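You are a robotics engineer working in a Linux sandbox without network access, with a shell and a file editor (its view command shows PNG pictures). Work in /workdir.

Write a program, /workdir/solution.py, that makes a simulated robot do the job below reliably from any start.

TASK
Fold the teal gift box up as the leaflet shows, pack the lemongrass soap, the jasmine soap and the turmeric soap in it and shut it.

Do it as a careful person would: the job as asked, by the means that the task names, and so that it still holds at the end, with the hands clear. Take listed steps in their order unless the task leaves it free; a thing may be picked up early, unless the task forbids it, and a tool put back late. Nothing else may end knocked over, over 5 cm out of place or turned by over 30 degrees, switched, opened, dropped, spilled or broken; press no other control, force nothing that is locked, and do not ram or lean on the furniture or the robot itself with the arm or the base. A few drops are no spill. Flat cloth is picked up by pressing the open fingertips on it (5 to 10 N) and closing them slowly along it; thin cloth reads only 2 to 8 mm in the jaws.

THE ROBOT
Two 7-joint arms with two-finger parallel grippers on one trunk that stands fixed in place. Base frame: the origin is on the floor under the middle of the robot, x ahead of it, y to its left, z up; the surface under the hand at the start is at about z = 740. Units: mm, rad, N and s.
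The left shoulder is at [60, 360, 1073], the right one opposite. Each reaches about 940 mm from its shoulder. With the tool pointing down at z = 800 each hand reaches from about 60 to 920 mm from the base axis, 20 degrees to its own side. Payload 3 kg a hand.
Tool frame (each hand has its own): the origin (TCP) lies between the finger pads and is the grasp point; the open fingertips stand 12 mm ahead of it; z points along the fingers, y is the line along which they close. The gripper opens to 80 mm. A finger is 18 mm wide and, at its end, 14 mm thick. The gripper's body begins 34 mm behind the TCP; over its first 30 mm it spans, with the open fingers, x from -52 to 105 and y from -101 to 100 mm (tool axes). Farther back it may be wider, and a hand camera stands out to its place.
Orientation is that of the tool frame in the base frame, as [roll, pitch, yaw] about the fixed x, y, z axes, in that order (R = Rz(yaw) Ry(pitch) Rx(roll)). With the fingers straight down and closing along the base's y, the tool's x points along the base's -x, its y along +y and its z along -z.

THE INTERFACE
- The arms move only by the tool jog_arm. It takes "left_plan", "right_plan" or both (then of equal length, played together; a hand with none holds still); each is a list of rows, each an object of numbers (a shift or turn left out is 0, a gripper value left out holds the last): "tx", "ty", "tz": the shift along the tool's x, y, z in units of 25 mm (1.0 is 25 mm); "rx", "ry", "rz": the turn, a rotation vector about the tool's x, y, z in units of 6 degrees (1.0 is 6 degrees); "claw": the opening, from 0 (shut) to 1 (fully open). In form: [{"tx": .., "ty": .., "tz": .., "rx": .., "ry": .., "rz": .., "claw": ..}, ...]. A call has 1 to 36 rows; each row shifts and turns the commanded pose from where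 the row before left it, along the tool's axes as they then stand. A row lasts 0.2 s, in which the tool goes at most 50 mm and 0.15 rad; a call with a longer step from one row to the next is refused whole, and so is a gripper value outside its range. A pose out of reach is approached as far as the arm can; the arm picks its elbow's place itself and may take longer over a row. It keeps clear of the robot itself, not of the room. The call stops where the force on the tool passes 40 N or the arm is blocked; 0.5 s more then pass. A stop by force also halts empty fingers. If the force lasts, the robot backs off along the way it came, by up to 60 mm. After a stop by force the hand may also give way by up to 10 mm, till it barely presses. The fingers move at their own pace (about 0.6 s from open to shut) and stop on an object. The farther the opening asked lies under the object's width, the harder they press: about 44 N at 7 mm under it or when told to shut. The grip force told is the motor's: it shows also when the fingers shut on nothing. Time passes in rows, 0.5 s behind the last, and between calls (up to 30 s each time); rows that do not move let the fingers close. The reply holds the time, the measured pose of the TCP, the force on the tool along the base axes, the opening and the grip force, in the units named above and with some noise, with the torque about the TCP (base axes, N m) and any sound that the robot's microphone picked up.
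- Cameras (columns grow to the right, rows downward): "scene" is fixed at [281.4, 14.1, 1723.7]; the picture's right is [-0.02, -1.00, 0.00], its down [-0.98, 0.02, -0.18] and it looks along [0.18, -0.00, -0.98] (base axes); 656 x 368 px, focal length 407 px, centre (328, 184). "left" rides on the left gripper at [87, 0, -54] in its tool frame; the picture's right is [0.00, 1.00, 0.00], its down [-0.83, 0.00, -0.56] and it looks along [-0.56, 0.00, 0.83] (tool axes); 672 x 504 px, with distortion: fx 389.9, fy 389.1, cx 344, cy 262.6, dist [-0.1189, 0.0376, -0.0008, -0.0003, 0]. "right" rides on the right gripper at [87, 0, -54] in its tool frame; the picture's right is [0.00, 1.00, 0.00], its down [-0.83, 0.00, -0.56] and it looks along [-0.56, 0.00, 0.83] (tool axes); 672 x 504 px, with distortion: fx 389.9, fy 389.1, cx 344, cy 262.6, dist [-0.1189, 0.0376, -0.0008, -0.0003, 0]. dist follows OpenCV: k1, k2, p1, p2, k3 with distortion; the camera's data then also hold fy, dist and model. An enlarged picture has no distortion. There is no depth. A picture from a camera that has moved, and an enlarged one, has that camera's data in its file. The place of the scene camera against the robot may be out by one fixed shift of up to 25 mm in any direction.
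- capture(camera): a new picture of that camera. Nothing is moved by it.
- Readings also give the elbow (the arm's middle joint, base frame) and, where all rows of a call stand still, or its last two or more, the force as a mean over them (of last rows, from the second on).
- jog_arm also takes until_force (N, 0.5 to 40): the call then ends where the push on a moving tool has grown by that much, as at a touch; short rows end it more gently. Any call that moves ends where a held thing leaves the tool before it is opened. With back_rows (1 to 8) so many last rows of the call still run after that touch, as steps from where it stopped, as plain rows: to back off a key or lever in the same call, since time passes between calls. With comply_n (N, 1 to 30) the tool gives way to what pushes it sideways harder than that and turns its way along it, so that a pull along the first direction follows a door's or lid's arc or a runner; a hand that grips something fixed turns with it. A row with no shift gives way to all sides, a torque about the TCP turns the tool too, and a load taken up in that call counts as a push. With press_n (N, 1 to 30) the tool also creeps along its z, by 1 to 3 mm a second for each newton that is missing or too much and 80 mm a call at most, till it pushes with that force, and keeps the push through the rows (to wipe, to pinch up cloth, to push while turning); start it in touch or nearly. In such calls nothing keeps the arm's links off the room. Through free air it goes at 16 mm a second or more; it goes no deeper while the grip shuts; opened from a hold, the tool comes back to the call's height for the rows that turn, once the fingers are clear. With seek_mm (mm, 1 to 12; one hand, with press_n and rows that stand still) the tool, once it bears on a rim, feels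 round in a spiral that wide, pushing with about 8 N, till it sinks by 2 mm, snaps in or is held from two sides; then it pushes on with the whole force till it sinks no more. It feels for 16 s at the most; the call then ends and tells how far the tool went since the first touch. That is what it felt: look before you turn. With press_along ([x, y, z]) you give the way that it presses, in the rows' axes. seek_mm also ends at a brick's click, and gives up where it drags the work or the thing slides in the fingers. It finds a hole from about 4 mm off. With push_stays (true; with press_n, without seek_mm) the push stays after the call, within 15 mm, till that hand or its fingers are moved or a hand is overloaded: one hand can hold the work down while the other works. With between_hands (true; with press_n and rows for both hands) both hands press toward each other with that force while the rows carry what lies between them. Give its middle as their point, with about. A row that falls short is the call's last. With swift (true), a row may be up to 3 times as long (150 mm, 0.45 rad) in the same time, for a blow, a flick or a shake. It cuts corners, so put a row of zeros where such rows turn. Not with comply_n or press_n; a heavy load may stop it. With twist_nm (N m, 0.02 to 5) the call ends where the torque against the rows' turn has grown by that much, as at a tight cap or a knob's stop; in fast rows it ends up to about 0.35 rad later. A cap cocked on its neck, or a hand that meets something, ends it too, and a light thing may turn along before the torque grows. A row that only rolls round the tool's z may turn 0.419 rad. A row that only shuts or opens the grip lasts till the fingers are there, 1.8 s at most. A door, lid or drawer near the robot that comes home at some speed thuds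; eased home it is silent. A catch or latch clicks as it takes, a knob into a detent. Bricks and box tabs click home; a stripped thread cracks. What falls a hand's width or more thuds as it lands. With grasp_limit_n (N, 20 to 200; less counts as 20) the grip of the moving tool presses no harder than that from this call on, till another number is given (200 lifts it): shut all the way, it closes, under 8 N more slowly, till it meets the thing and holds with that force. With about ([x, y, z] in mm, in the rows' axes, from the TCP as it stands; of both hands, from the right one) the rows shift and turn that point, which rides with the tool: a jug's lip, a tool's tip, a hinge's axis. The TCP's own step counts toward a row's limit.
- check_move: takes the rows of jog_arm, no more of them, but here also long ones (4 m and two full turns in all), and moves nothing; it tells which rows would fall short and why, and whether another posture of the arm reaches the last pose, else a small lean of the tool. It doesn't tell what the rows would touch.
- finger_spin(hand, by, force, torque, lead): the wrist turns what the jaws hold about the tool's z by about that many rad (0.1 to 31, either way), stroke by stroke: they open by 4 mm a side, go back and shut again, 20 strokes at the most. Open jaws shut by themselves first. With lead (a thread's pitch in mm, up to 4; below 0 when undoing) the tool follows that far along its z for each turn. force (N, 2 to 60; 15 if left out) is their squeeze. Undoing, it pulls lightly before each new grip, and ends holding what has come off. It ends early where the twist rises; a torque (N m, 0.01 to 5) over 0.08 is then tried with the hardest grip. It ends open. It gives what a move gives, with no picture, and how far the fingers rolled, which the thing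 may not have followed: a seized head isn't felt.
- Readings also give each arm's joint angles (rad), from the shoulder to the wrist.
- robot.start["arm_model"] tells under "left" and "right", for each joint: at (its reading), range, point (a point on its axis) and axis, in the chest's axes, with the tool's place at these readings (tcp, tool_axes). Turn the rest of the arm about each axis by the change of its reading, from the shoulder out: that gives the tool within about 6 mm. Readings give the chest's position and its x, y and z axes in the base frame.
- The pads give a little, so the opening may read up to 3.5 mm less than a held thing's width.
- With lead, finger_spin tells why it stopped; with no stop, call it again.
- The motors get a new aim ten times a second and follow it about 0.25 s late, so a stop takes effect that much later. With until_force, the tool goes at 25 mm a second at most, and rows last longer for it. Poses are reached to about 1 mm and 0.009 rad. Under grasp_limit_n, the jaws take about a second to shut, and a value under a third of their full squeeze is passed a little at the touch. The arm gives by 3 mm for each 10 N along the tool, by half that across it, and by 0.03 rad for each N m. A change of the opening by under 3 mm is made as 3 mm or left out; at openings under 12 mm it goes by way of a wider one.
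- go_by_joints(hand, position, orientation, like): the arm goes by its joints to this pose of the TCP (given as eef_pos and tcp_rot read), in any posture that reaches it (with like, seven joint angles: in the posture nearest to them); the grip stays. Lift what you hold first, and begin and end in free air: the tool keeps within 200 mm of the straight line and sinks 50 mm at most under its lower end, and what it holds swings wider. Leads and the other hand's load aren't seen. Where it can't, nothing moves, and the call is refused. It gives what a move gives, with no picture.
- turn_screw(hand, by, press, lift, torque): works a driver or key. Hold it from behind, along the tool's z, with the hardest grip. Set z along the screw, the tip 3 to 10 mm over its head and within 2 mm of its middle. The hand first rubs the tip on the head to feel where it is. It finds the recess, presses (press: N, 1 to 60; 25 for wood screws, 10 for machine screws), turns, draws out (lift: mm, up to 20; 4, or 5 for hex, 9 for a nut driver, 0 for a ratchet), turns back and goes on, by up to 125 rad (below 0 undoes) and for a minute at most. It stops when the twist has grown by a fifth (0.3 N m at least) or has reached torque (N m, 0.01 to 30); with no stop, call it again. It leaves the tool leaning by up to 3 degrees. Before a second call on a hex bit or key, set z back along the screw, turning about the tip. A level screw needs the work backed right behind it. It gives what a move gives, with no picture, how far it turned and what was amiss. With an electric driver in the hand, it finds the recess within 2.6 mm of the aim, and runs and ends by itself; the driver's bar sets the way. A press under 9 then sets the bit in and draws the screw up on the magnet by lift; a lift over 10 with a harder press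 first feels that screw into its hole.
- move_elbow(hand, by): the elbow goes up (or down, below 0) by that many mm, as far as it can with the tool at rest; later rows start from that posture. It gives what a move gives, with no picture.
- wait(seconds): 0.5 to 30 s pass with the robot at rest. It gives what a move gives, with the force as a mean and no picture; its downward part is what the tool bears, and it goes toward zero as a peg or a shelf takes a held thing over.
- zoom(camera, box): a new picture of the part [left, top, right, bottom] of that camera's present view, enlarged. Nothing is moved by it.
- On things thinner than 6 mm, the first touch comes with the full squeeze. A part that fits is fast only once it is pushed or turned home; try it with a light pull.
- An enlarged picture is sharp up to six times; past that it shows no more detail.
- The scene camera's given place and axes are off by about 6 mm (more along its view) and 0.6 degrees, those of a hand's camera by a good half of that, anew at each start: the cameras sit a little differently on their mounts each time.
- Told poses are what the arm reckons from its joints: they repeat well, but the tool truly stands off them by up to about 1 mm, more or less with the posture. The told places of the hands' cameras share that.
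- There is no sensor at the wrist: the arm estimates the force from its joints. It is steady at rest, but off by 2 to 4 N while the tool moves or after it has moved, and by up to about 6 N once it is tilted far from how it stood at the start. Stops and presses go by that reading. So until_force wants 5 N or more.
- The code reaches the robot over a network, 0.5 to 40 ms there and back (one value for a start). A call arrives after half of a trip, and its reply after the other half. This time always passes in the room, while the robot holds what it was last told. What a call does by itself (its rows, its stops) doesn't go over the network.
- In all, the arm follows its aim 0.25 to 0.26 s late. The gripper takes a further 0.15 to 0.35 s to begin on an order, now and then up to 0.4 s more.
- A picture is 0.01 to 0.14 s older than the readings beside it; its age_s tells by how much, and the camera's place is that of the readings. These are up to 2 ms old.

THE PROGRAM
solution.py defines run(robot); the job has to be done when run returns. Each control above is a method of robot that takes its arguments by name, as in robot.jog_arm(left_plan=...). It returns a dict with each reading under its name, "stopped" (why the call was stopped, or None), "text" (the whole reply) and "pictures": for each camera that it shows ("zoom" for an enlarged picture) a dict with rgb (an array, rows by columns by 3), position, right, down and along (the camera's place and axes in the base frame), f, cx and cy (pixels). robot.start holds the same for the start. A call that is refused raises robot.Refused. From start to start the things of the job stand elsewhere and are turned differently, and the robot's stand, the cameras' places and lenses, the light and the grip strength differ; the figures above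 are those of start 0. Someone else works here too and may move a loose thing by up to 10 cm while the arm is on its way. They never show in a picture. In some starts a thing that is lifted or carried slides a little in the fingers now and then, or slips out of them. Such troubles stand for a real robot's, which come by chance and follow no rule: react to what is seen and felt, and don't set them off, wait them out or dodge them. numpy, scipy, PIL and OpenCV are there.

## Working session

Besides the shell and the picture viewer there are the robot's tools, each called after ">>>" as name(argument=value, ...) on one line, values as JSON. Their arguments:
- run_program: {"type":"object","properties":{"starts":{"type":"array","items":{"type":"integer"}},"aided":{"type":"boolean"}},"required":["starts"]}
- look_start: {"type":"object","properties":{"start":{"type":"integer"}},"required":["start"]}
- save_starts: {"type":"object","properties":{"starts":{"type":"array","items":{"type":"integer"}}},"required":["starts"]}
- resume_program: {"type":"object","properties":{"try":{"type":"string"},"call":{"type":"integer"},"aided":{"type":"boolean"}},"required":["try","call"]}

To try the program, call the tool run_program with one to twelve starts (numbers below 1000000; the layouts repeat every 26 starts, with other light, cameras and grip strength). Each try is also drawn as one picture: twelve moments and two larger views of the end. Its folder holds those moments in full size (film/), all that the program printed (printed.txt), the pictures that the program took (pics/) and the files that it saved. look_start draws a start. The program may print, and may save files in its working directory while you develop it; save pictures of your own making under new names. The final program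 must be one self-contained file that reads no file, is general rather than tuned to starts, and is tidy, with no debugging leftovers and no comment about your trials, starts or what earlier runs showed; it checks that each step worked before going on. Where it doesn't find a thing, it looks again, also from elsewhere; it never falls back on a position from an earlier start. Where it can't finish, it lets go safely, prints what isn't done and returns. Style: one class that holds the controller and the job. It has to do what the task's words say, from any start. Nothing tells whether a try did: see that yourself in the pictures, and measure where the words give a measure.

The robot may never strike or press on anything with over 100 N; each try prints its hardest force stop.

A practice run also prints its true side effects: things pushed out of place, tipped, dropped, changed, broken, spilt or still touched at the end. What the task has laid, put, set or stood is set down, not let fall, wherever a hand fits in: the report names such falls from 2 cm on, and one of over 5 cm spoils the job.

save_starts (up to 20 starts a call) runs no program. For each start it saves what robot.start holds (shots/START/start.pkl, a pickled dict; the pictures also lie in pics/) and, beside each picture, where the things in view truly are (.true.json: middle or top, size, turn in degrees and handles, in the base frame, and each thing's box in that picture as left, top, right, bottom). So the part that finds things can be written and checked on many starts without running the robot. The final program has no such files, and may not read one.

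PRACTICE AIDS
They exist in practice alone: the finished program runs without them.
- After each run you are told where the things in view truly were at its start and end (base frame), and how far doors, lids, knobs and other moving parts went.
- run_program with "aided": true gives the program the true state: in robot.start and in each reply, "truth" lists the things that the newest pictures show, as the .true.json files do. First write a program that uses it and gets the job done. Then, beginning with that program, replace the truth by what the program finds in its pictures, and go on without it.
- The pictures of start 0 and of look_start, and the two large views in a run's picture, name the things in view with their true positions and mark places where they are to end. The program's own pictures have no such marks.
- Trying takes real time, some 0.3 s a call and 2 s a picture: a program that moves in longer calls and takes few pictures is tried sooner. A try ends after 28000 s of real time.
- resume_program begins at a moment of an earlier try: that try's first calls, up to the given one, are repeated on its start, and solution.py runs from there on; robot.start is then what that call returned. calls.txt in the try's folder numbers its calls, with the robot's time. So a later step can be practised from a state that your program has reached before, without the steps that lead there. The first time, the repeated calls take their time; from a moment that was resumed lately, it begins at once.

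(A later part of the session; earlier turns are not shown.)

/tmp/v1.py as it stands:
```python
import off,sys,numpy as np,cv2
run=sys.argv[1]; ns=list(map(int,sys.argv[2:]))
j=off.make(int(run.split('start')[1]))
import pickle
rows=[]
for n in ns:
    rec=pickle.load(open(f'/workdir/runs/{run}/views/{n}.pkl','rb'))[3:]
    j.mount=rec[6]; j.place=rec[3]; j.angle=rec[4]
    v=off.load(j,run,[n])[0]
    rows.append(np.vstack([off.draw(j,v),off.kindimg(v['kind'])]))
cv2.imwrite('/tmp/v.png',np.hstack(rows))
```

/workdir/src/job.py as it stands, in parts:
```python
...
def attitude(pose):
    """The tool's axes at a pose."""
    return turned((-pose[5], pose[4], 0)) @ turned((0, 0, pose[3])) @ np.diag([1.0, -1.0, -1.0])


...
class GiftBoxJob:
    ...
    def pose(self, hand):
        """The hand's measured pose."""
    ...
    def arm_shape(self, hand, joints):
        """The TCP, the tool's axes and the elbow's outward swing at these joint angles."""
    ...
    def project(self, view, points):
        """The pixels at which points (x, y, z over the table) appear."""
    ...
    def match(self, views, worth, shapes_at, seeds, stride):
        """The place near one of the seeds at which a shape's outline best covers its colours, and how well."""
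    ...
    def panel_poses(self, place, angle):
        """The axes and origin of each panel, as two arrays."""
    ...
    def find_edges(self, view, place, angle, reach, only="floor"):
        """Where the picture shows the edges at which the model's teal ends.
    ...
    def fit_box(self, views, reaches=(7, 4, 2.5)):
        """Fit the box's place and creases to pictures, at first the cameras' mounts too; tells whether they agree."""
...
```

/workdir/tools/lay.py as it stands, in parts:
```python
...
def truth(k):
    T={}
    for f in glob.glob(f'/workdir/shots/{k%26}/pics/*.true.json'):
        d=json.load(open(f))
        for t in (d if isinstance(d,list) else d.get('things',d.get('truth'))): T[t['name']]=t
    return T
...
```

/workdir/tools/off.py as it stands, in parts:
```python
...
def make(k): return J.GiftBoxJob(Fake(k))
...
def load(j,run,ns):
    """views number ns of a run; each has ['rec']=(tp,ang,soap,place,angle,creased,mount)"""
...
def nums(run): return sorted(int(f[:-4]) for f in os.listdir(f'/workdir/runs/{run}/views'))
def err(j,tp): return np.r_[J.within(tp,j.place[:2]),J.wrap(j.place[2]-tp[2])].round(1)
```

View /workdir/runs/066_start0/film.png

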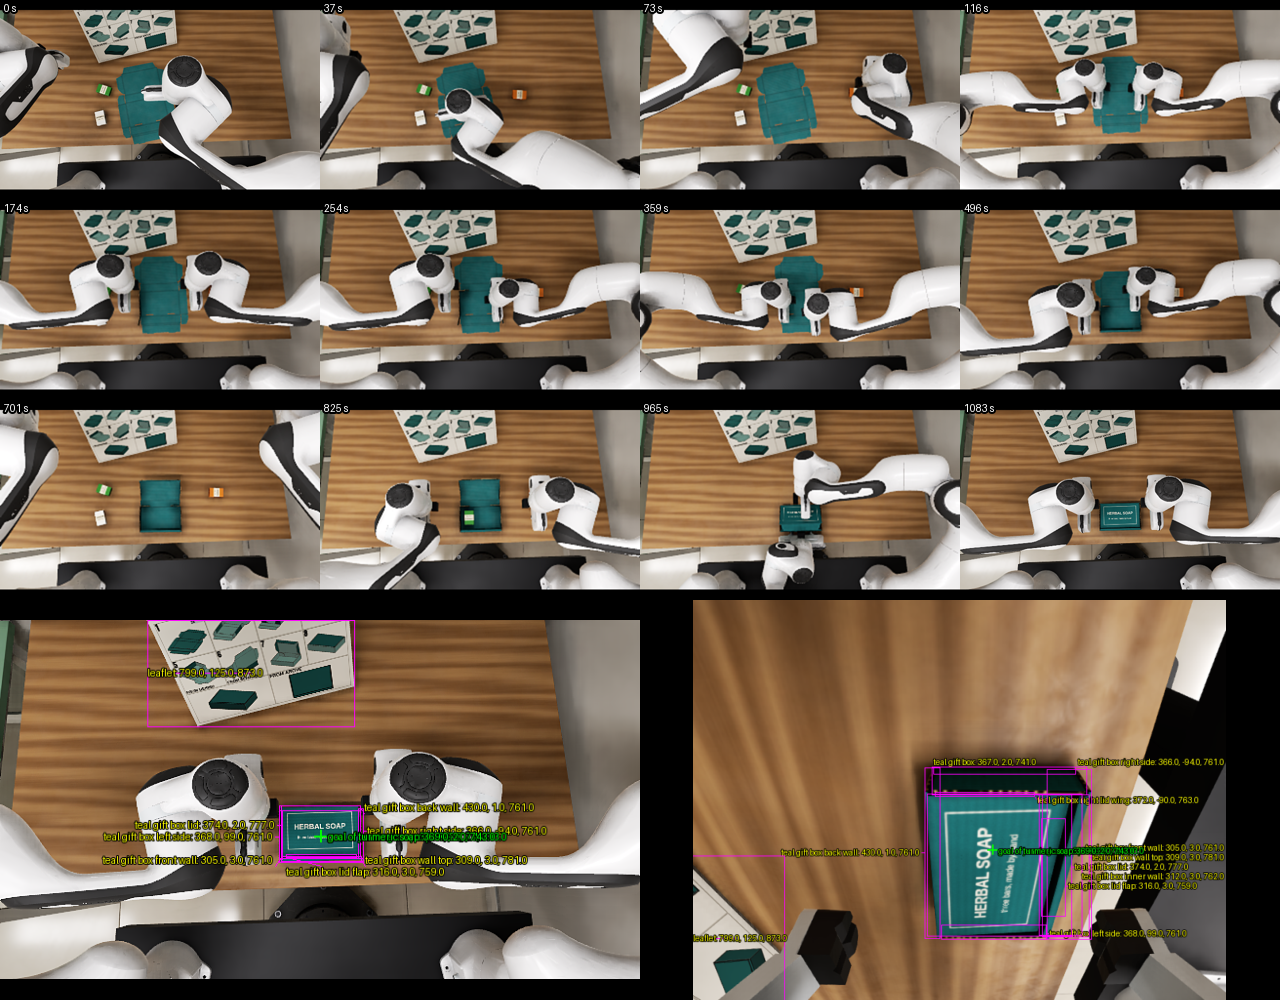

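```bash
cd /workdir; for r in 066_start0 066_start5 066_start22; do echo "## $r"; grep -n "===\|read\|STOP\|False\|CLUTT\|reach\|REFUSED\|table edge" runs/$r/log.txt | cut -c1-260 | head -62; done
```

```text
## 066_start0
1:=== 0 make room for the work (call 0)
4:   table edge 248.0 room 712.0 680.0 668.0
21:   table edge 244.0 room 712.0 680.0 664.0
62:=== 1 fold the left side (call 73)
79:   read LS 87/87.0
81:=== 2 fold the right side (call 91)
98:   read RS 87/87.2
100:=== 3 fold the left back ear (call 109)
113:   read LBE 78/85.6
115:=== 4 fold the left front ear (call 123)
129:   read LFE 87/86.3
131:=== 5 fold the right back ear (call 138)
144:   read RBE 78/85.7
146:=== 6 fold the right front ear (call 152)
159:   read RFE 90/85.6
161:=== 7 lock the front wall (call 166)
178:184 414s push_tabs_home:1002<fold_front:991 L[-53.8 58.1 10.1]a90 F[-1 -0 2] w17/10 s45y442 R[-53.4 -57.1 10.3]a-90 F[2 -1 2] w18/0 s55y461 err[-1.6 -0.4 -0.2] RS89 WT78 IW89 !! ['stopped in row 4 (right hand): the held thing left the tool; the commanded p
179:185 415s push_tabs_home:1002<fold_front:991 L[-56.7 58.1 9.6]a90 F[-1 -1 4] w13/6 s45y442 R[-56.8 -57.9 9.1]a-90 F[1 -1 3] w13/3 s55y461 err[-0.1 -0.1 0.2] FW89 WT71 IW102 !! ['stopped in row 5 (left hand): the held thing left the tool; the commanded pose 
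192:   read FW 90/89.2 WT 87/87.7 IW 92/91.3
200:   read FW 90/89.2 WT 87/87.7 IW 92/91.3
218:   read FW 90/89.2 WT 87/86.5 IW 92/92.4
220:=== 8 fold the left wing (call 223)
237:   read LW 93/95.6
239:=== 9 fold the right wing (call 241)
256:   read RW 99/95.3
258:=== 10 fold the flap (call 259)
275:   read FL 54/51.6
277:=== 11 fold the back wall (call 277)
291:   read BW 48/46.7
293:=== 12 pack the lemongrass soap (call 292)
295:294 682s approach:222<stand_by:282 R[32.2 -192.4 180.9]a-90 F[1 -1 0] w80/0 s58y606 err[0.4 -0.2 0.2]  !! ['the right forearm leant on something, up to 42 N', 'stopped in row 3 (right hand): the arm was blocked (forearm on something outside); the commanded
302:   soap lemongrass [299, 300] False 
326:325 735s carry:740<place_soap:1078 L[117.1 258.2 44.4]a144 F[0 0 2] w34/0 s1y325 err[0.2 -0.2 0.1]  !! ['stopped in row 7 (left hand): the held thing left the tool; the commanded pose is now the measured one'] STOP stopped in row 7 (left hand): the held th
334:   soap lemongrass [331, 332] False 
361:361 804s lower:745<put:751 L[3.5 53.8 21.6]a90 F[-1 0 2] w67/25 s5y256 err[1.6 0.0 -0.2]  !! ["stopped in row 11 (left hand): the force on the tool changed by as much as was asked; the commanded pose now lies on the row's line, as far along as the tool got
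370:=== 13 pack the jasmine soap (call 369)
393:=== 14 pack the turmeric soap (call 391)
417:=== 15 shut the lid (call 413)
422:   fit [418, 419] False [(20, 35), (118, 218)] [360.2 -0.3 -0.3] err[0.5 -0.7 0.1] LBE80/86 WT74/86 BW47/46
433:   read BW 48/46.2 LID 0/0.7 FL 54/51.0
440:   read BW 48/46.2 LID 0/0.7 FL 54/51.0
476:   read BW 88/86.9 LID 48/94.7 FL 54/84.6
482:   fit [478, 479] False [(34, 41), (44, 91)] [359.6 3.7 -6.1] err[0.2 -1.3 0.2] LBE81/89 RBE86/89 WT72/86 FL54/85 LID44/95
492:   fit [487, 488, 490, 491] False [(17, 45), (52, 128)] [359.6 3.7 -6.1] err[-0.2 -1.4 -0.1] LBE81/89 RBE86/89 WT72/86 FL54/85 LID44/95
493:   read BW 88/86.9 LID 96/94.7 FL 88/84.6
508:   read BW 88/87.0 LID 96/96.4 FL 88/80.9
510:=== end
## 066_start5
1:=== 0 make room for the work (call 0)
4:   table edge 200.0 room 672.0 660.0 660.0
21:   table edge 196.0 room 672.0 656.0 656.0
69:   fit [81, 82] False [(78, 518), (44, 307)] [391.1 43.5 -53.0] err[5.9 -25.2 15.0] 
107:=== 1 fold the left side (call 125)
124:   read LS 90/87.8
126:=== 2 fold the right side (call 143)
143:   read RS 87/87.6
145:=== 3 fold the left back ear (call 161)
158:   read LBE 81/85.7
160:=== 4 fold the left front ear (call 175)
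173:   read LFE 87/85.3
175:=== 5 fold the right back ear (call 189)
188:   read RBE 90/85.3
190:=== 6 fold the right front ear (call 203)
203:   read RFE 96/85.9
205:=== 7 lock the front wall (call 217)
223:236 521s push_tabs_home:1002<fold_front:991 L[-57.4 57.2 11.0]a91 F[-0 2 1] w13/1 s60y488 R[-55.4 -56.0 10.9]a-89 F[-1 -1 2] w12/4 s41y410 err[-1.0 -0.8 -1.1] IW103 WT71 !! ['stopped in row 5 (right hand): the held thing left the tool; the commanded pose i
235:   read FW 90/89.2 WT 87/87.4 IW 92/91.6
243:   read FW 90/89.2 WT 87/87.4 IW 92/91.6
261:   read FW 90/89.2 WT 87/86.2 IW 92/92.7
263:=== 8 fold the left wing (call 273)
280:   read LW 93/95.2
282:=== 9 fold the right wing (call 291)
299:   read RW 93/95.0
301:=== 10 fold the flap (call 309)
318:   read FL 51/51.1
320:=== 11 fold the back wall (call 327)
334:   read BW 48/47.2
336:=== 12 pack the lemongrass soap (call 342)
348:   soap lemongrass [352, 353] False 
374:   soap lemongrass [378, 379] False 
400:   soap lemongrass [404, 405] False 
426:   soap lemongrass [430, 431] False 
432:   fit [436, 437, 439, 440] False [(18, 34), (237, 244)] [319.6 0.9 -0.2] err[-0.4 -0.1 -0.2] LBE83/86 WT75/86 BW48/47
433:   fit [436, 437, 439, 440] False [(18, 37), (236, 243)] [320.3 0.2 0.0] err[0.3 -0.8 0.0] LBE83/86 WT75/86 BW48/47
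444:   fit [451, 452] False [(9, 164), (87, 340)] [320.8 1.3 -0.0] err[62.4 -27.2 8.3] LBE83/86 WT75/86 RW95/90 FL48/51 BW49/45
479:   soap lemongrass [487, 488] False 
488:   soap turmeric [493, 494, 496, 497] False 
499:   fit [508, 509] False [(40, 299), (144, 229)] [320.3 1.7 -0.1] err[5.0 11.7 7.3] WT74/85 RW93/90 BW45/44
512:   soap lemongrass [519, 520] False 
546:   soap lemongrass [555, 556] False 
555:   soap turmeric [561, 562, 564, 565] False 
570:=== end
## 066_start22
1:=== 0 make room for the work (call 0)
5:   table edge 196.0 room 696.0 696.0 696.0
22:   table edge 192.0 room 696.0 696.0 696.0
66:=== 1 fold the left side (call 75)
82:   fit [92, 93] False [(295, 358), (93, 189)] [412.2 8.5 -0.2] err[-0.5 0.4 -0.2] 
83:   read LS 90/88.4
84:   fit [92, 93] False [(302, 373), (90, 188)] [412.2 8.5 -0.2] err[-0.5 0.4 -0.2] LS90/88
85:   fit [92, 93] False [(300, 372), (99, 186)] [415.3 8.1 -0.1] err[2.6 0.0 -0.0] LS86/88
86:   read LS 87/88.4
87:   fit [92, 93] False [(300, 373), (91, 189)] [415.3 8.1 -0.1] err[2.6 0.0 -0.0] LS87/88
88:   fit [92, 93] False [(239, 343), (96, 186)] [414.4 7.5 0.1] err[1.7 -0.5 0.1] LS0/88
89:   read LS 87/88.4
90:   fit [92, 93] False [(300, 373), (89, 189)] [414.4 7.5 0.1] err[1.7 -0.5 0.1] LS87/88
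91:   fit [92, 93] False [(231, 337), (98, 185)] [414.4 7.1 0.2] err[1.7 -1.0 0.2] LS33/88
92:   read LS 87/88.4
93:   fit [92, 93] False [(303, 371), (90, 188)] [414.4 7.1 0.2] err[1.7 -1.0 0.2] LS87/88
95:   read LS 87/88.4
96:   fit [92, 93] False [(303, 372), (91, 189)] [413.5 7.9 -0.0] err[0.8 -0.1 0.0] LS87/88
98:   read LS 87/88.4
99:   fit [92, 93] False [(304, 373), (90, 189)] [413.5 8.0 -0.0] err[0.8 -0.1 0.0] LS87/88
106:   read LS 123/88.4
116:   read LS 90/88.4
118:=== 2 fold the right side (call 108)
134:   fit [125, 126] False [(269, 344), (81, 171)] [415.2 8.3 0.0] err[2.9 0.0 0.1] LS89/88
135:   read RS 90/87.8
136:   fit [125, 126] False [(259, 336), (80, 169)] [415.2 8.3 0.0] err[2.9 0.0 0.1] RS90/88
138:   read RS 90/87.8
139:   fit [125, 126] False [(261, 335), (82, 168)] [412.9 7.9 0.1] err[0.7 -0.4 0.2] RS90/88
141:   read RS 90/87.8
142:   fit [125, 126] False [(259, 333), (83, 168)] [412.9 7.8 0.1] err[0.7 -0.4 0.2] RS90/88
143:   fit [125, 126] False [(221, 337), (97, 177)] [413.5 10.3 -0.5] err[1.3 2.1 -0.4] RS33/88
144:   read RS 87/87.8
145:   fit [125, 126] False [(260, 336), (85, 169)] [413.5 10.3 -0.5] err[1.3 2.1 -0.4] RS87/88
147:   read RS 90/87.8
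148:   fit [125, 126] False [(260, 333), (84, 169)] [412.8 8.1 0.0] err[0.5 -0.1 0.1] RS90/88
150:   read RS 90/87.8
151:   fit [125, 126] False [(260, 334), (80, 169)] [412.8 7.9 0.1] err[0.6 -0.3 0.2] RS90/88
158:   read RS 87/87.8
168:   read RS 90/87.8
170:=== 3 fold the left back ear (call 141)
183:   read LBE 81/85.5
185:=== 4 fold the left front ear (call 155)
198:   read LFE 93/85.4
200:=== 5 fold the right back ear (call 169)
213:   read RBE 87/85.1
215:=== 6 fold the right front ear (call 183)
227:   fit [196, 197] False [(252, 282), (98, 196)] [415.4 7.3 0.9] err[1.7 -0.4 0.1] LBE89/86 RBE86/85
228:   read RFE 84/85.5
229:   fit [196, 197] False [(251, 280), (97, 198)] [415.4 7.3 0.9] err[1.7 -0.4 0.1] LBE89/86 RFE84/86
231:   read RFE 87/85.5
232:   fit [196, 197] False [(252, 278), (95, 195)] [414.8 7.3 1.0] err[1.0 -0.4 0.2] RFE87/86
234:   read RFE 90/85.5
235:   fit [196, 197] False [(255, 284), (95, 181)] [414.6 7.2 1.1] err[0.9 -0.5 0.2] LFE88/85 RFE90/86
237:   read RFE 90/85.5
238:   fit [196, 197] False [(251, 283), (94, 186)] [414.7 7.2 1.1] err[0.9 -0.5 0.2] RFE90/86
240:   read RFE 84/85.5
241:   fit [196, 197] False [(255, 281), (97, 189)] [415.5 7.2 1.1] err[1.8 -0.5 0.2] RFE84/86
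243:   read RFE 90/85.5
244:   fit [196, 197] False [(253, 283), (92, 180)] [414.6 7.3 1.0] err[0.9 -0.4 0.2] RFE90/86
251:   read RFE 114/85.5
261:   read RFE 87/85.5
263:=== 7 lock the front wall (call 212)
```

```bash
cd /workdir && sed -n 336,346p runs/066_start5/log.txt | cut -c1-300; grep -n "grasp:720\|grasp:719" runs/066_start22/log.txt | tail -4 | cut -c1-300; cat tools/lay.py | head -40; grep -n "reach" runs/066_start5/calls.txt | head -3; ./py /tmp/v1.py 066_start22 92 93
```

```text
=== 12 pack the lemongrass soap (call 342)
343 790s approach:222<stand_by:282 L[29.1 210.5 180.0]a90 F[-0 0 1] w80/0 s66y642 err[-0.2 0.3 0.0] 
344 791s approach:222<stand_by:282 R[29.5 -210.4 180.2]a-90 F[0 -0 -2] w80/0 s67y642 err[-0.2 0.5 0.1] 
345 796s set_elbow:270<grasp:719 L[29.4 210.1 179.9]a90 F[-2 2 1] w80/0 s0y388 R[29.0 -210.6 180.1]a-90 F[0 0 -1] w80/0 s67y641 err[-0.2 0.5 0.1] 
346 798s approach:222<grasp:720 L[-25.6 247.9 140.2]a116 F[-1 1 2] w80/0 s-82y134 err[-0.2 0.5 0.1] 
347 800s let_go:309<pack:1094 R[29.1 -210.8 200.0]a-90 F[0 0 -0] w80/0 s68y644 err[-0.2 0.5 0.1] 
348 802s let_go:309<pack:1094 L[-26.0 247.9 179.7]a116 F[-1 1 1] w80/0 s-78y141 err[-0.2 0.5 0.1] 
   LET GO
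349 803s approach:222<stand_by:282 R[30.2 -129.2 179.8]a-90 F[0 0 -0] w80/0 s61y580 err[-0.2 0.3 0.0] 
350 805s approach:222<stand_by:282 L[28.8 129.4 179.8]a90 F[-2 2 2] w80/0 s-75y111 err[-0.2 0.5 0.1] 
351 809s set_elbow:270<stand_by:283 L[29.0 130.5 180.4]a90 F[-0 1 2] w80/0 s49y556 R[30.2 -129.5 180.0]a-90 F[-1 1 1] w80/0 s62y581 err[-0.2 0.5 0.1] 
675:619 1355s set_elbow:270<grasp:719 L[25.6 210.1 180.2]a90 F[-1 2 1] w80/0 s55y606 R[34.0 -208.9 180.0]a-90 F[-2 2 1] w80/0 s-0y372 err[0.6 -0.9 0.2] 
676:620 1358s approach:222<grasp:720 R[-60.0 -239.6 140.1]a-143 F[-2 2 1] w80/0 s-97y140 err[0.6 -0.9 0.2] 
701:645 1407s set_elbow:270<grasp:719 L[25.7 210.2 179.7]a90 F[-1 1 0] w80/0 s54y605 R[34.5 -208.9 180.1]a-90 F[-2 2 2] w80/0 s-0y371 err[0.9 -0.7 0.2] 
702:646 1410s approach:222<grasp:720 R[-60.2 -239.8 140.2]a-143 F[-2 1 1] w80/0 s-97y142 err[0.9 -0.7 0.2] 
import json,glob,numpy as np
P=json.load(open('/workdir/tools/poses.json'))
def truth(k):
    T={}
    for f in glob.glob(f'/workdir/shots/{k%26}/pics/*.true.json'):
        d=json.load(open(f))
        for t in (d if isinstance(d,list) else d.get('things',d.get('truth'))): T[t['name']]=t
    return T
if __name__=='__main__':
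    for k in range(26):
        T=truth(k); p=P[str(k)] if isinstance(P,dict) else P[k]
        print(k,np.round(p).astype(int).tolist(),[(n[:3],*np.round(t['centre'][:2]).astype(int).tolist(),round(t['yaw'])) for n,t in sorted(T.items()) if 'soap' in n or 'leaf' in n])
```

View /tmp/v.png

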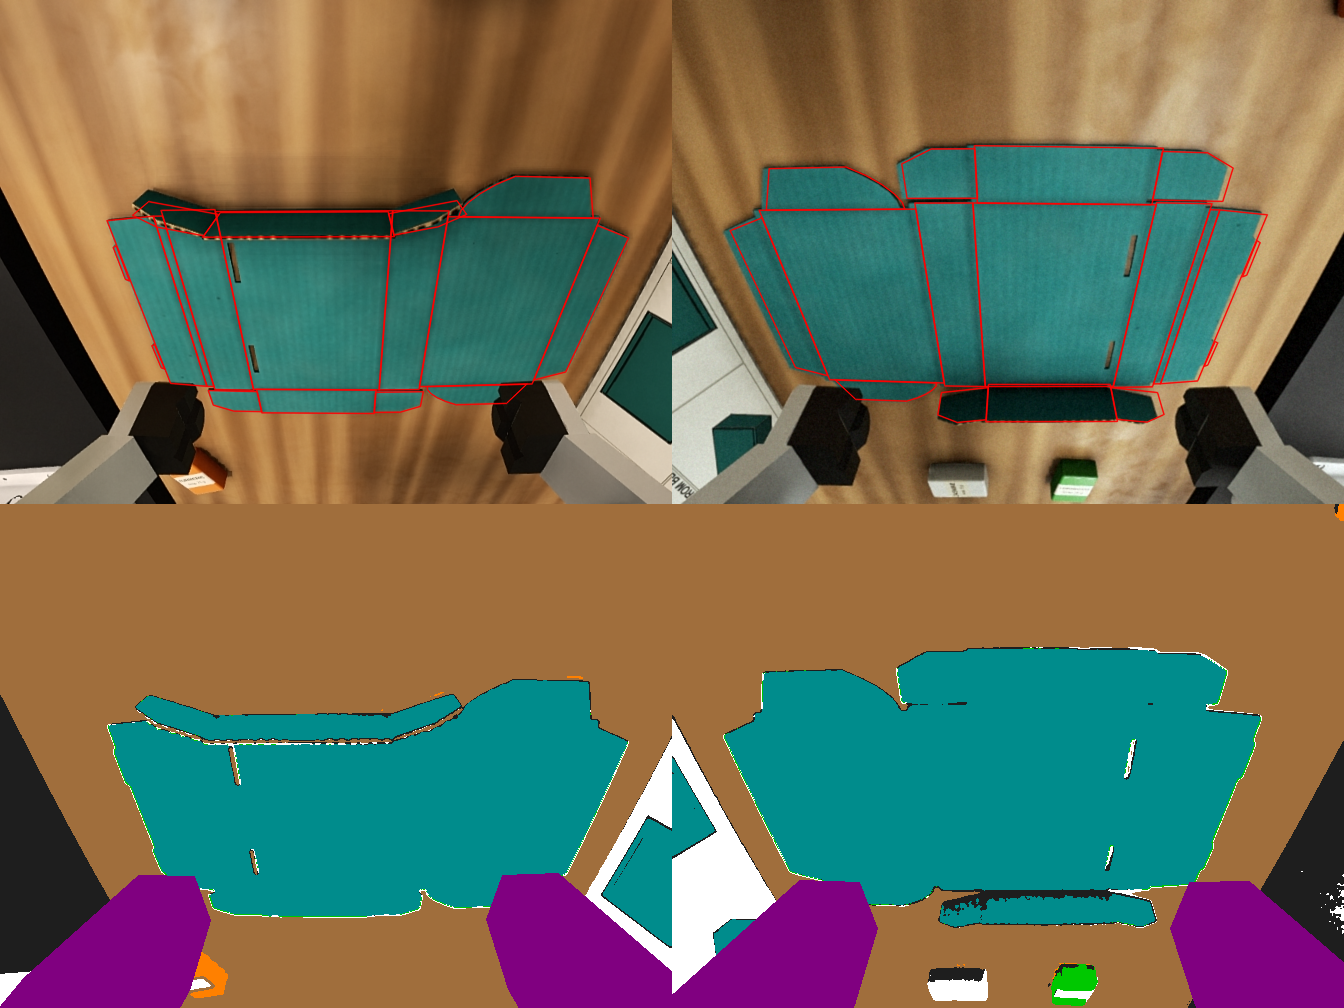

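```bash
cd /workdir && cat > tools/edges.py <<'E'
"""draw edge points and misses: run n1 n2 .. [true]"""
import off,sys,numpy as np,cv2,pickle
import job as J
SH={'right side':'RS','left side':'LS','right front ear':'RFE','left front ear':'LFE','right back ear':'RBE','left back ear':'LBE','front wall':'FW','wall top':'WT','inner wall':'IW','back wall':'BW','lid':'LID','right wing':'RW','left wing':'LW','flap':'FL'}
def show(j,V,reach=5):
    rows=[]
    for v in V:
        im=cv2.resize(v['rgb'][...,::-1].copy(),None,fx=1.5,fy=1.5)
        ch,miss,_,lw=j.find_edges(v,j.place,j.angle,reach); ax,o=j.panel_poses(j.place,j.angle); ow=j.edge_points[0][ch]
        p=j.project(v,np.einsum('nij,nj->ni',ax[ow],j.edge_points[1][ch])+o[ow])
        for q,m in zip(p,miss):
            c=(0,0,255) if np.isnan(m) else (0,255,0) if abs(m)<2 else (255,0,255) if m>0 else (0,255,255)
            cv2.circle(im,tuple(np.int32((q+.5)*1.5)),2,c,-1)
        rows.append(im)
    return np.hstack(rows)
if __name__=='__main__':
    run=sys.argv[1]; ns=[int(a) for a in sys.argv[2:] if a.isdigit()]
    j=off.make(int(run.split('start')[1])); j.calibrated=True
    rec=pickle.load(open(f'/workdir/runs/{run}/views/{ns[0]}.pkl','rb'))[3:]
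    j.mount=rec[6]; j.place=rec[3]; j.angle=rec[4]; j.creased=rec[5]
    V=off.load(j,run,ns); print({h:m.round(2).tolist() for h,m in j.mount.items()})
    if 'true' in sys.argv: j.angle.update({k:rec[1].get(s,0) for k,s in SH.items()}); j.place=rec[0]
    if 'fit' in sys.argv: print(j.fit_box(V),j.agreement,off.err(j,rec[0]))
    cv2.imwrite('/tmp/v.png',show(j,V))
E
./py tools/edges.py 066_start22 92 93 true; sed -n 1,32p runs/066_start22/log.txt | grep "fit" | cut -c1-200;  grep "fit" runs/066_start22/log.txt | sed -n 3,12p | cut -c1-150
```

```text
{'left': [0.17, -0.82, 0.98, 0.25, -0.35, 0.29], 'right': [-1.76, -2.17, 9.15, -0.54, -0.11, -0.16]}
   fit [3, 4, 6, 7] True [(674, 679), (529, 536)] [330.2 -63.2 0.7] err[-1.1 -1.3 -0.1] 
   fit [3, 4, 6, 7, 10, 12, 14, 16, 20, 22, 24, 26] True [(2307, 2351), (1170, 1228)] [330.8 -62.3 1.0] err[-0.6 -0.2 0.0] 
   fit [29, 30, 32, 33] True [(701, 710), (527, 540)] [330.8 -62.3 0.9] err[-0.5 -0.4 0.1] 
   fit [29, 30, 32, 33] True [(701, 710), (527, 540)] [330.8 -62.3 0.9] err[-0.5 -0.4 0.1] 
   fit [60, 61] True [(424, 432), (137, 210)] [331.7 -62.2 0.9] err[0.4 -0.2 -0.0] 
   fit [69, 70] True [(461, 482), (292, 381)] [412.7 8.3 -0.2] err[0.4 0.1 0.1] 
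   fit [74, 75] True [(331, 350), (120, 199)] [412.8 8.3 -0.3] err[0.4 0.1 0.0] 
   fit [78, 79] True [(237, 245), (114, 139)] [412.2 8.5 -0.2] err[-0.3 0.2 0.1] 
   fit [92, 93] False [(295, 358), (93, 189)] [412.2 8.5 -0.2] err[-0.5 0.4 -0.2] 
   fit [92, 93] False [(302, 373), (90, 188)] [412.2 8.5 -0.2] err[-0.5 0.4 -0.2] LS90/88
   fit [92, 93] False [(300, 372), (99, 186)] [415.3 8.1 -0.1] err[2.6 0.0 -0.0] LS86/88
   fit [92, 93] False [(300, 373), (91, 189)] [415.3 8.1 -0.1] err[2.6 0.0 -0.0] LS87/88
   fit [92, 93] False [(239, 343), (96, 186)] [414.4 7.5 0.1] err[1.7 -0.5 0.1] LS0/88
```

View /tmp/v.png

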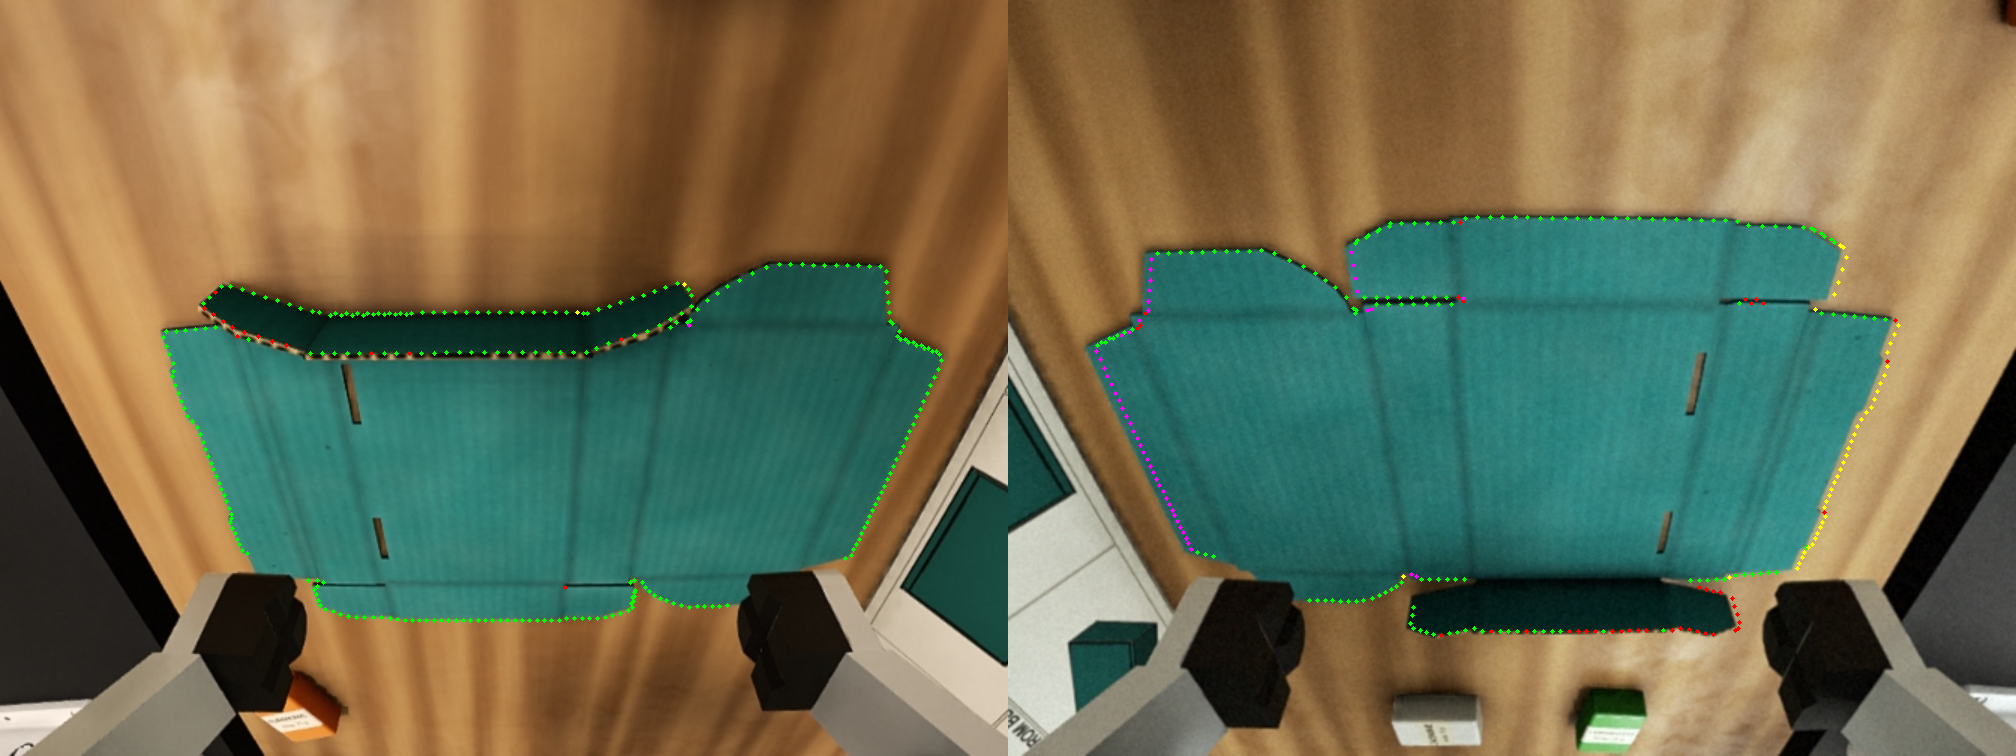

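```bash
cd /workdir && cat > /tmp/s5.py <<'E'
import off,sys,numpy as np,cv2,pickle,re
import job as J
from edges import SH
run=sys.argv[1]; j=off.make(int(run.split('start')[1])); j.calibrated=True
N=off.nums(run); last=pickle.load(open(f'runs/{run}/views/{N[-1]}.pkl','rb'))[3:]; j.mount=last[6]
print({h:m.round(2).tolist() for h,m in j.mount.items()})
for n in [n for n in N if n<int(sys.argv[2])]:
    v=off.load(j,run,[n])[0]; rec=v['rec']; pose=pickle.load(open(f'runs/{run}/views/{n}.pkl','rb'))[1]
    if rec[0] is None: continue
    j.angle.update({k:rec[1].get(s,0) for k,s in SH.items()}); j.place=rec[0].copy(); j.creased=[]
    r=j.fit_box([v]); print(n,v['hand'][0],pose.round(0).astype(int),r,off.err(j,rec[0]),[round(a/max(b,1),2) for a,b in j.agreement],v.get('age_s'))
E
./py /tmp/s5.py 066_start22 130
```

```text
{'left': [0.17, -0.82, 0.98, 0.25, -0.35, 0.29], 'right': [-1.76, -2.17, 9.15, -0.54, -0.11, -0.16]}
3 l [550 380 399  90   0 -15] True [0.1 0.1 0.1] [np.float64(1.0), np.float64(0.98)] 0.025
4 r [ 550 -380  400  -90    0   15] True [ 0.3  0.5 -0.6] [np.float64(0.99), np.float64(0.97)] 0.053
6 l [550 199 400  90   0 -15] True [-0.5 -0.7  0.2] [np.float64(1.0), np.float64(0.99)] 0.046
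7 r [ 550 -199  400  -90    0   15] True [-0.  -0.5 -0. ] [np.float64(0.99), np.float64(0.99)] 0.031
10 l [378 -41 228  90   0 -20] True [-0.5 -0.1 -0. ] [np.float64(0.99), np.float64(0.98)] 0.022
12 l [411 -57 177  10 -12  -2] True [-1.2 -0.1 -0. ] [np.float64(0.99), np.float64(0.96)] 0.03
14 l [378 -10 121  90   0   5] True [-0.6 -0.2  0. ] [np.float64(0.98), np.float64(0.98)] 0.032
16 l [309 -51 166 170   0   0] True [-1.1 -0.1 -0.1] [np.float64(1.0), np.float64(0.97)] 0.03
20 r [379 -83 228 -90   0  20] True [ 0.6 -0.5  0.1] [np.float64(0.98), np.float64(0.97)] 0.023
22 r [411 -68 177 -10 -12   2] True [-1.4 -0.3  0.2] [np.float64(0.99), np.float64(0.97)] 0.038
24 r [ 379 -114  121  -90    0   -5] True [-1.9  0.9  0.2] [np.float64(0.92), np.float64(0.98)] 0.046
26 r [ 310  -74  167 -170    0    0] True [-0.3  0.2  0.4] [np.float64(1.0), np.float64(0.95)] 0.044
29 l [550 380 400  90   0 -15] True [ 0.2 -0.7  0.4] [np.float64(1.0), np.float64(0.96)] 0.018
30 r [ 551 -379  400  -90    0   15] True [ 0.2  0.4 -0.5] [np.float64(0.99), np.float64(0.97)] 0.027
32 l [550 199 400  90   0 -15] True [-1.2 -0.6  0.3] [np.float64(0.99), np.float64(0.98)] 0.043
33 r [ 551 -198  400  -90    0   15] True [-0.1 -0.6  0. ] [np.float64(0.99), np.float64(0.98)] 0.051
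36 l [369 155 100  82   0   0] True [-0.5  0.   0.2] [np.float64(1.0), np.float64(1.0)] 0.042
48 l [497 189 101   3   0   0] True [-0.3  0.5  0.1] [np.float64(1.0), np.float64(1.0)] 0.049
60 l [378  24 170  90   5   8] True [-0.6 -0.1 -0. ] [np.float64(1.0), np.float64(0.99)] 0.046
61 r [ 379 -146  170  -90    5   -8] True [ 3.1 -0.2  0. ] [np.float64(0.98), np.float64(0.99)] 0.055
69 l [551 199 401  90   0 -15] True [-1.   0.4  0.2] [np.float64(0.99), np.float64(1.0)] 0.043
70 r [ 550 -199  400  -90    0   15] True [ 3.8 -0.2 -0.2] [np.float64(0.96), np.float64(0.98)] 0.051
74 l [443 138 180  90   0   0] True [-0.4  0.2  0.1] [np.float64(0.99), np.float64(0.99)] 0.049
75 r [ 442 -120  179  -90    0    0] True [ 3.4 -0.   0. ] [np.float64(0.96), np.float64(0.98)] 0.024
78 l [443 138 180  90   0   0] True [-0.5  0.2  0.1] [np.float64(0.99), np.float64(0.99)] 0.027
79 r [441 -41  75 -90   0  -8] True [2.6 0.4 0.1] [np.float64(0.93), np.float64(0.95)] 0.046
92 l [443 138 180  90   0   0] True [-0.7 -0.   0.1] [np.float64(0.96), np.float64(0.98)] 0.034
93 r [ 442 -120  180  -90    0    0] True [ 3.7 -0.2 -0. ] [np.float64(0.85), np.float64(0.91)] 0.043
98 l [550 380 400  90   0 -15] True [-0.6 -0.3  0.2] [np.float64(0.99), np.float64(0.98)] 0.05
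99 r [ 551 -380  401  -90    0   15] True [-0.7 -1.3 -0.4] [np.float64(0.73), np.float64(0.9)] 0.026
101 l [551 199 401  90   0 -15] True [-1.  -0.  -0.1] [np.float64(0.97), np.float64(0.98)] 0.041
102 r [ 550 -200  401  -90    0   15] True [-0.  -0.5 -0.2] [np.float64(0.87), np.float64(0.96)] 0.05
107 l [442 137 180  90   0   0] True [-0.6  0.   0.1] [np.float64(0.93), np.float64(0.99)] 0.028
108 r [ 442 -122  180  -90    0    0] True [3.  0.1 0.1] [np.float64(0.85), np.float64(0.91)] 0.037
111 l [441  58  75  90   0   8] True [-0.5 -0.2 -0. ] [np.float64(0.98), np.float64(0.97)] 0.03
112 r [ 442 -122  180  -90    0    0] True [2.8 0.1 0. ] [np.float64(0.84), np.float64(0.91)] 0.038
125 l [446 139 181  90   0   0] True [-0.8  0.4  0.1] [np.float64(0.96), np.float64(0.99)] 0.031
126 r [ 445 -122  180  -90    0    0] True [ 3.6 -0.4  0.1] [np.float64(0.68), np.float64(0.86)] 0.049
```

```bash
cd /workdir && cat > /tmp/s6.py <<'E'
import off,numpy as np,pickle
import job as J
from lay import truth
j=off.make(0); print(np.round(j.arm_model['left']['range'],2).tolist()); print(np.round(j.arm_model['right']['range'],2).tolist())
for k in range(26):
    j=off.make(k); T=truth(k); m=j.arm_model['left']; sh=np.array(m['point'][1])+j.reading['chest position']
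    print(k,sh.round(),[(n[:3],*np.round(t['centre'][:2]).astype(int).tolist(),int(np.hypot(t['centre'][0]-sh[0],abs(t['centre'][1])-sh[1]))) for n,t in sorted(T.items()) if 'soap' in n])
E
./py /tmp/s6.py; cat tools/dry.py | head -70; cat > /tmp/s7.py <<'E'
import re,glob,collections
mx=collections.defaultdict(lambda:(0,''))
for f in sorted(glob.glob('/workdir/runs/06[3-9]*/log.txt')):
    for l in open(f):
        m=re.match(r'\d+ \d+s (\S+) .*R\[.*?\]a\S+ F\[.*?\] w\S+ s(-?\d+)y(\d+)',l)
        if m:
            k=re.sub(r':\d+','',m.group(1)); mx[k]=max(mx[k],(int(m.group(3)),'s'+m.group(2),f.split('/')[-2]))
for k,v in sorted(mx.items(),key=lambda x:-x[1][0])[:24]: print(k,v)
E
./py /tmp/s7.py
```

```text
[[-2.86, 2.86], [-1.73, 1.73], [-2.86, 2.86], [0.1, 3.04], [-2.86, 2.86], [-0.58, 3.12], [-3.65, 2.08]]
[[-2.86, 2.86], [-1.73, 1.73], [-2.86, 2.86], [0.1, 3.04], [-2.86, 2.86], [-0.58, 3.12], [-3.65, 2.08]]
0 [  60.  360. 1073.] [('jas', 374, 290, 321), ('lem', 513, 276, 460), ('tur', 471, -196, 442)]
1 [  60.  360. 1073.] [('jas', 631, 248, 581), ('lem', 382, 108, 408), ('tur', 620, -338, 560)]
2 [  60.  360. 1073.] [('jas', 608, 71, 619), ('lem', 378, 214, 349), ('tur', 564, -378, 504)]
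3 [  60.  360. 1073.] [('jas', 547, 276, 494), ('lem', 389, 320, 331), ('tur', 344, -287, 293)]
4 [  60.  360. 1073.] [('jas', 633, 313, 574), ('lem', 496, 284, 442), ('tur', 558, -288, 503)]
5 [  60.  360. 1073.] [('jas', 514, 263, 464), ('lem', 280, 259, 241), ('tur', 488, -206, 454)]
6 [  60.  360. 1073.] [('jas', 401, 323, 343), ('lem', 296, 347, 236), ('tur', 407, -227, 371)]
7 [  60.  360. 1073.] [('lem', 544, 174, 518), ('tur', 449, -439, 396)]
8 [  60.  360. 1073.] [('jas', 368, 118, 391), ('lem', 549, 249, 501), ('tur', 680, -288, 624)]
9 [  60.  360. 1073.] [('jas', 662, 285, 606), ('lem', 552, 245, 505), ('tur', 599, -249, 550)]
10 [  60.  360. 1073.] [('jas', 622, 115, 612), ('tur', 404, -482, 364)]
11 [  60.  360. 1073.] [('jas', 415, 214, 383), ('lem', 522, 87, 536), ('tur', 339, -400, 281)]
12 [  60.  360. 1073.] [('jas', 645, 323, 586), ('lem', 485, 247, 439), ('tur', 412, -336, 353)]
13 [  60.  360. 1073.] [('jas', 362, 428, 309), ('lem', 572, 351, 511), ('tur', 551, -146, 535)]
14 [  60.  360. 1073.] [('jas', 425, 207, 395), ('lem', 305, 237, 274), ('tur', 452, -254, 406)]
15 [  60.  360. 1073.] [('jas', 568, 270, 515), ('lem', 419, 272, 369), ('tur', 445, -225, 407)]
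16 [  60.  360. 1073.] [('jas', 671, 235, 623), ('lem', 508, 238, 464), ('tur', 566, -230, 522)]
17 [  60.  360. 1073.] [('jas', 617, 192, 581), ('lem', 464, 238, 422), ('tur', 590, -236, 544)]
18 [  60.  360. 1073.] [('jas', 471, 240, 428), ('lem', 593, 157, 570), ('tur', 476, -271, 425)]
19 [  60.  360. 1073.] [('jas', 579, 105, 578), ('lem', 365, 200, 344), ('tur', 347, -315, 290)]
20 [  60.  360. 1073.] [('jas', 507, 219, 468), ('lem', 629, 75, 636), ('tur', 613, -371, 553)]
21 [  60.  360. 1073.] [('jas', 465, 70, 498), ('lem', 706, 102, 695), ('tur', 452, -456, 403)]
22 [  60.  360. 1073.] [('jas', 498, 189, 470), ('lem', 368, 156, 369), ('tur', 258, -241, 231)]
23 [  60.  360. 1073.] [('jas', 497, 265, 447), ('lem', 386, 365, 326), ('tur', 468, -222, 430)]
24 [  60.  360. 1073.] [('jas', 378, 224, 345), ('lem', 520, 193, 489), ('tur', 679, -290, 622)]
25 [  60.  360. 1073.] [('jas', 658, 277, 603), ('lem', 693, 177, 658), ('tur', 687, -366, 627)]
"""dry run: ideal arms, no vision; checks row limits and hand clearance"""
from off import *
import dev as D
from scipy.spatial.transform import Rotation as Rot
class Dry(Fake):
    Refused=type('Refused',(Exception,),{})
    def __init__(s,k):
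        super().__init__(k); s.r=dict(s.start,stopped=None,text='heard: click, click'); s.worst={}; s.rows=0; s.calls=0
    def jog_arm(s,**kw):
        P={h:kw[h+'_plan'] for h in J.SIDE if h+'_plan' in kw}; n=len(next(iter(P.values()))); assert 1<=n<=36 and all(len(p)==n for p in P.values()); s.rows+=n; s.calls+=1
        f=sys._getframe(1)
        while f.f_code.co_name in('move','go','approach','rise','land','carry','together','lift_edge','hold'): f=f.f_back
        tag=f'{f.f_code.co_name}:{f.f_lineno}'
        for i in range(n):
            S=[]
            for h in J.SIDE:
                R=Rot.from_euler('xyz',s.r[h+'_tcp_rot']).as_matrix(); p=np.array(s.r[h+'_eef_pos'],float)
                if h in P:
                    d=P[h][i]; t=25*np.array([d.get(k,0) for k in('tx','ty','tz')]); w=np.radians(6*np.array([d.get(k,0) for k in('rx','ry','rz')]))
                    assert np.linalg.norm(t)<=50 and np.linalg.norm(w)<=.15,(tag,t,w)
                    p=p+R@t; R=R@Rot.from_rotvec(w).as_matrix(); s.r[h+'_eef_pos']=p; s.r[h+'_tcp_rot']=Rot.from_matrix(R).as_euler('xyz')
                    if 'claw' in d:
                        s.r[h+'_grip_width']=80*d['claw']; s.r[h+'_grasp_force']=0
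                        if d['claw']==0 and tag.startswith('grasp'): s.r[h+'_grip_width']=44 if sys._getframe(4).f_code.co_name=='park' else 68; s.r[h+'_grasp_force']=20
                S.append((p+12.4*R[:,2]-[0,0,740],R,s.r[h+'_grip_width']))
            if np.linalg.norm(S[0][0]-S[1][0])<300:
                g=D.hand_gap(*S)
                if g[0]<s.worst.get(tag,(12,))[0]: s.worst[tag]=(round(g[0]),g[1])
        return dict(s.r)
    def wait(s,seconds): return dict(s.r)
    def go_by_joints(s,**k): return dict(s.r)
k=int(sys.argv[1]); R=Dry(k); G=J.GiftBoxJob
G.look=lambda s,h:None; G.fit_box=lambda s,*a,**k:True; G.cluttered=lambda s,v:False; G.find_soap=lambda s,*a:True; G.set_elbow=lambda *a:0; G.find_table=lambda *a:0; G.find_box=lambda *a:True
def rc(s,v,S): s.creased+=[n for n in S[0] if n not in s.creased]
G.read_creases=rc
j=G(R); j.place=np.array(P[str(k)] if isinstance(P,dict) else P[k],float); j.front_edge=float(sys.argv[2]); ys=np.arange(-620,621,4.); j.far_edge=(ys,np.where(abs(ys)<210,j.front_edge+460,950))
for n,t in truth(k).items():
    if 'soap' in n: j.soaps[n.split()[0]]=np.array([*t['centre'][:2],t['yaw']-90.])
for n in ('park','slide_box'):
    def w(s,a,f=getattr(G,n),n=n): f(s,a); print(n,a if n=='park' else a.round(),s.soaps[a].round() if n=='park' else '')
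    setattr(G,n,w)
j.run(); print(R.rows,R.calls,R.worst)
let_go<pack (644, 's68', '066_start5')
approach<stand_by (642, 's67', '066_start5')
set_elbow<grasp (641, 's67', '066_start5')
stand_back<overview (632, 's67', '064_start10')
slide_box<arrange (607, 's60', '063_start5')
set_elbow<slide_box (601, 's48', '063_start5')
set_elbow<stand_by (593, 's51', '064_start10')
set_elbow<stand_back (589, 's64', '066_start5')
land<slide_box (567, 's57', '063_start5')
let_go<run (564, 's51', '066_start5')
approach<fold_ear (533, 's62', '063_start10')
approach<hold (519, 's59', '063_start10')
fold_back<crease (508, 's55', '066_start22')
approach<fold_back (507, 's72', '066_start5')
let_go<settle (506, 's45', '063_start5')
push_tabs_home<fold_front (502, 's62', '064_start10')
fold_ear<crease (499, 's63', '063_start10')
lift_edge<fold_front (497, 's64', '063_start10')
let_go<lock_front (497, 's48', '063_start5')
land<hold (495, 's59', '063_start10')
fold_front<lock_front (495, 's63', '063_start10')
approach<lift_edge (494, 's64', '064_start10')
fold_up<fold_side (474, 's59', '066_start22')
land<lift_edge (468, 's64', '063_start10')
```

```bash
cd /workdir && cat > /tmp/s8.py <<'E'
import off,numpy as np
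import job as J
from scipy.optimize import least_squares
from scipy.spatial.transform import Rotation
j=off.make(0); hand='right'; low,high=np.array(j.arm_model[hand]['range']).T
def ik(pose,swing=0):
    axes=J.attitude(pose); tcp=pose[:3]+(0,0,740)-12.4*axes[:,2]
    def miss(q):
        p,t,s=j.arm_shape(hand,q); return np.r_[p-tcp,200*Rotation.from_matrix(t@axes.T).as_rotvec(),.3*(s-swing)]
    r=least_squares(miss,np.array([0,0,0,2.5,0,.8,-.8]),bounds=(low,high)); return np.linalg.norm(r.fun[:6]).round(1),r.x.round(2)
for z in(10,100,140,180):
  for lean in(0,15,25):
    o=[]
    for rad in(300,280,260,240,220,200,180):
        e,q=ik(np.array([60+rad,-360,z,-180,lean,0.])); o.append(f'{rad}:{e}/{q[3]}/{q[5]}')
    print(z,lean,*o)
for az in(-195,-90,0): print(az,ik(np.array([450,-450,100,az,0,0.])))
E
./py /tmp/s8.py
```

```text
10 0 300:0.0/2.86/-0.0 280:0.0/2.86/-0.0 260:0.0/2.86/-0.0 240:0.0/2.86/-0.0 220:0.0/2.86/-0.0 200:0.0/2.86/-0.0 180:0.0/2.86/-0.0
10 15 300:0.0/2.81/0.35 280:0.0/2.87/0.31 260:0.0/2.93/0.28 240:0.0/2.99/0.24 220:0.1/3.04/0.21 200:0.5/3.04/0.27 180:1.9/3.04/0.38
10 25 300:0.0/2.69/0.6 280:0.0/2.75/0.56 260:0.0/2.81/0.53 240:0.0/2.87/0.5 220:0.0/2.93/0.46 200:0.0/2.98/0.43 180:0.5/3.04/0.39
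100 0 300:0.1/3.04/0.31 280:1.9/3.04/0.45 260:6.5/3.04/0.68 240:16.7/3.04/0.93 220:29.2/3.04/1.14 200:41.9/3.04/1.33 180:54.6/3.04/1.52
100 15 300:0.0/2.86/0.66 280:0.0/2.92/0.65 260:0.0/2.98/0.65 240:0.5/3.04/0.65 220:4.7/3.04/0.83 200:10.2/3.04/1.07 180:18.6/3.04/1.33
100 25 300:0.0/2.73/0.87 280:0.0/2.79/0.85 260:0.0/2.85/0.84 240:0.0/2.91/0.83 220:0.0/2.97/0.83 200:0.0/3.04/0.83 180:5.7/3.04/0.99
140 0 300:0.0/3.03/0.5 280:3.7/3.04/0.66 260:8.8/3.04/0.91 240:17.5/3.04/1.18 220:27.8/3.04/1.43 200:38.4/3.04/1.68 180:49.4/3.04/1.87
140 15 300:0.0/2.85/0.81 280:0.0/2.91/0.81 260:0.0/2.97/0.82 240:0.0/3.03/0.83 220:5.9/3.04/0.97 200:10.6/3.04/1.21 180:17.2/3.04/1.48
140 25 300:0.0/2.72/1.0 280:0.0/2.78/0.99 260:0.0/2.84/0.99 240:0.0/2.9/0.99 220:0.0/2.96/1.0 200:0.0/3.02/1.01 180:6.8/3.04/1.12
180 0 300:0.0/3.01/0.68 280:4.3/3.04/0.76 260:8.1/3.04/0.99 240:14.2/3.04/1.25 220:21.7/3.04/1.52 200:29.2/3.04/1.8 180:40.9/3.04/1.87
180 15 300:0.0/2.82/0.95 280:0.0/2.88/0.97 260:0.0/2.94/0.98 240:0.0/2.99/1.01 220:2.8/3.04/1.05 200:9.3/3.04/1.23 180:13.9/3.04/1.48
180 25 300:0.0/2.69/1.13 280:0.0/2.75/1.13 260:0.0/2.81/1.13 240:0.0/2.87/1.14 220:0.0/2.93/1.16 200:0.0/2.99/1.19 180:1.8/3.04/1.22
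-195 (np.float64(0.0), array([-0.23,  0.04,  0.  ,  2.73,  0.  ,  0.38,  0.03]))
-90 (np.float64(0.0), array([-0.23,  0.04,  0.  ,  2.73,  0.  ,  0.38, -1.8 ]))
0 (np.float64(0.0), array([-0.23,  0.04,  0.  ,  2.73,  0.  ,  0.38, -3.37]))
```

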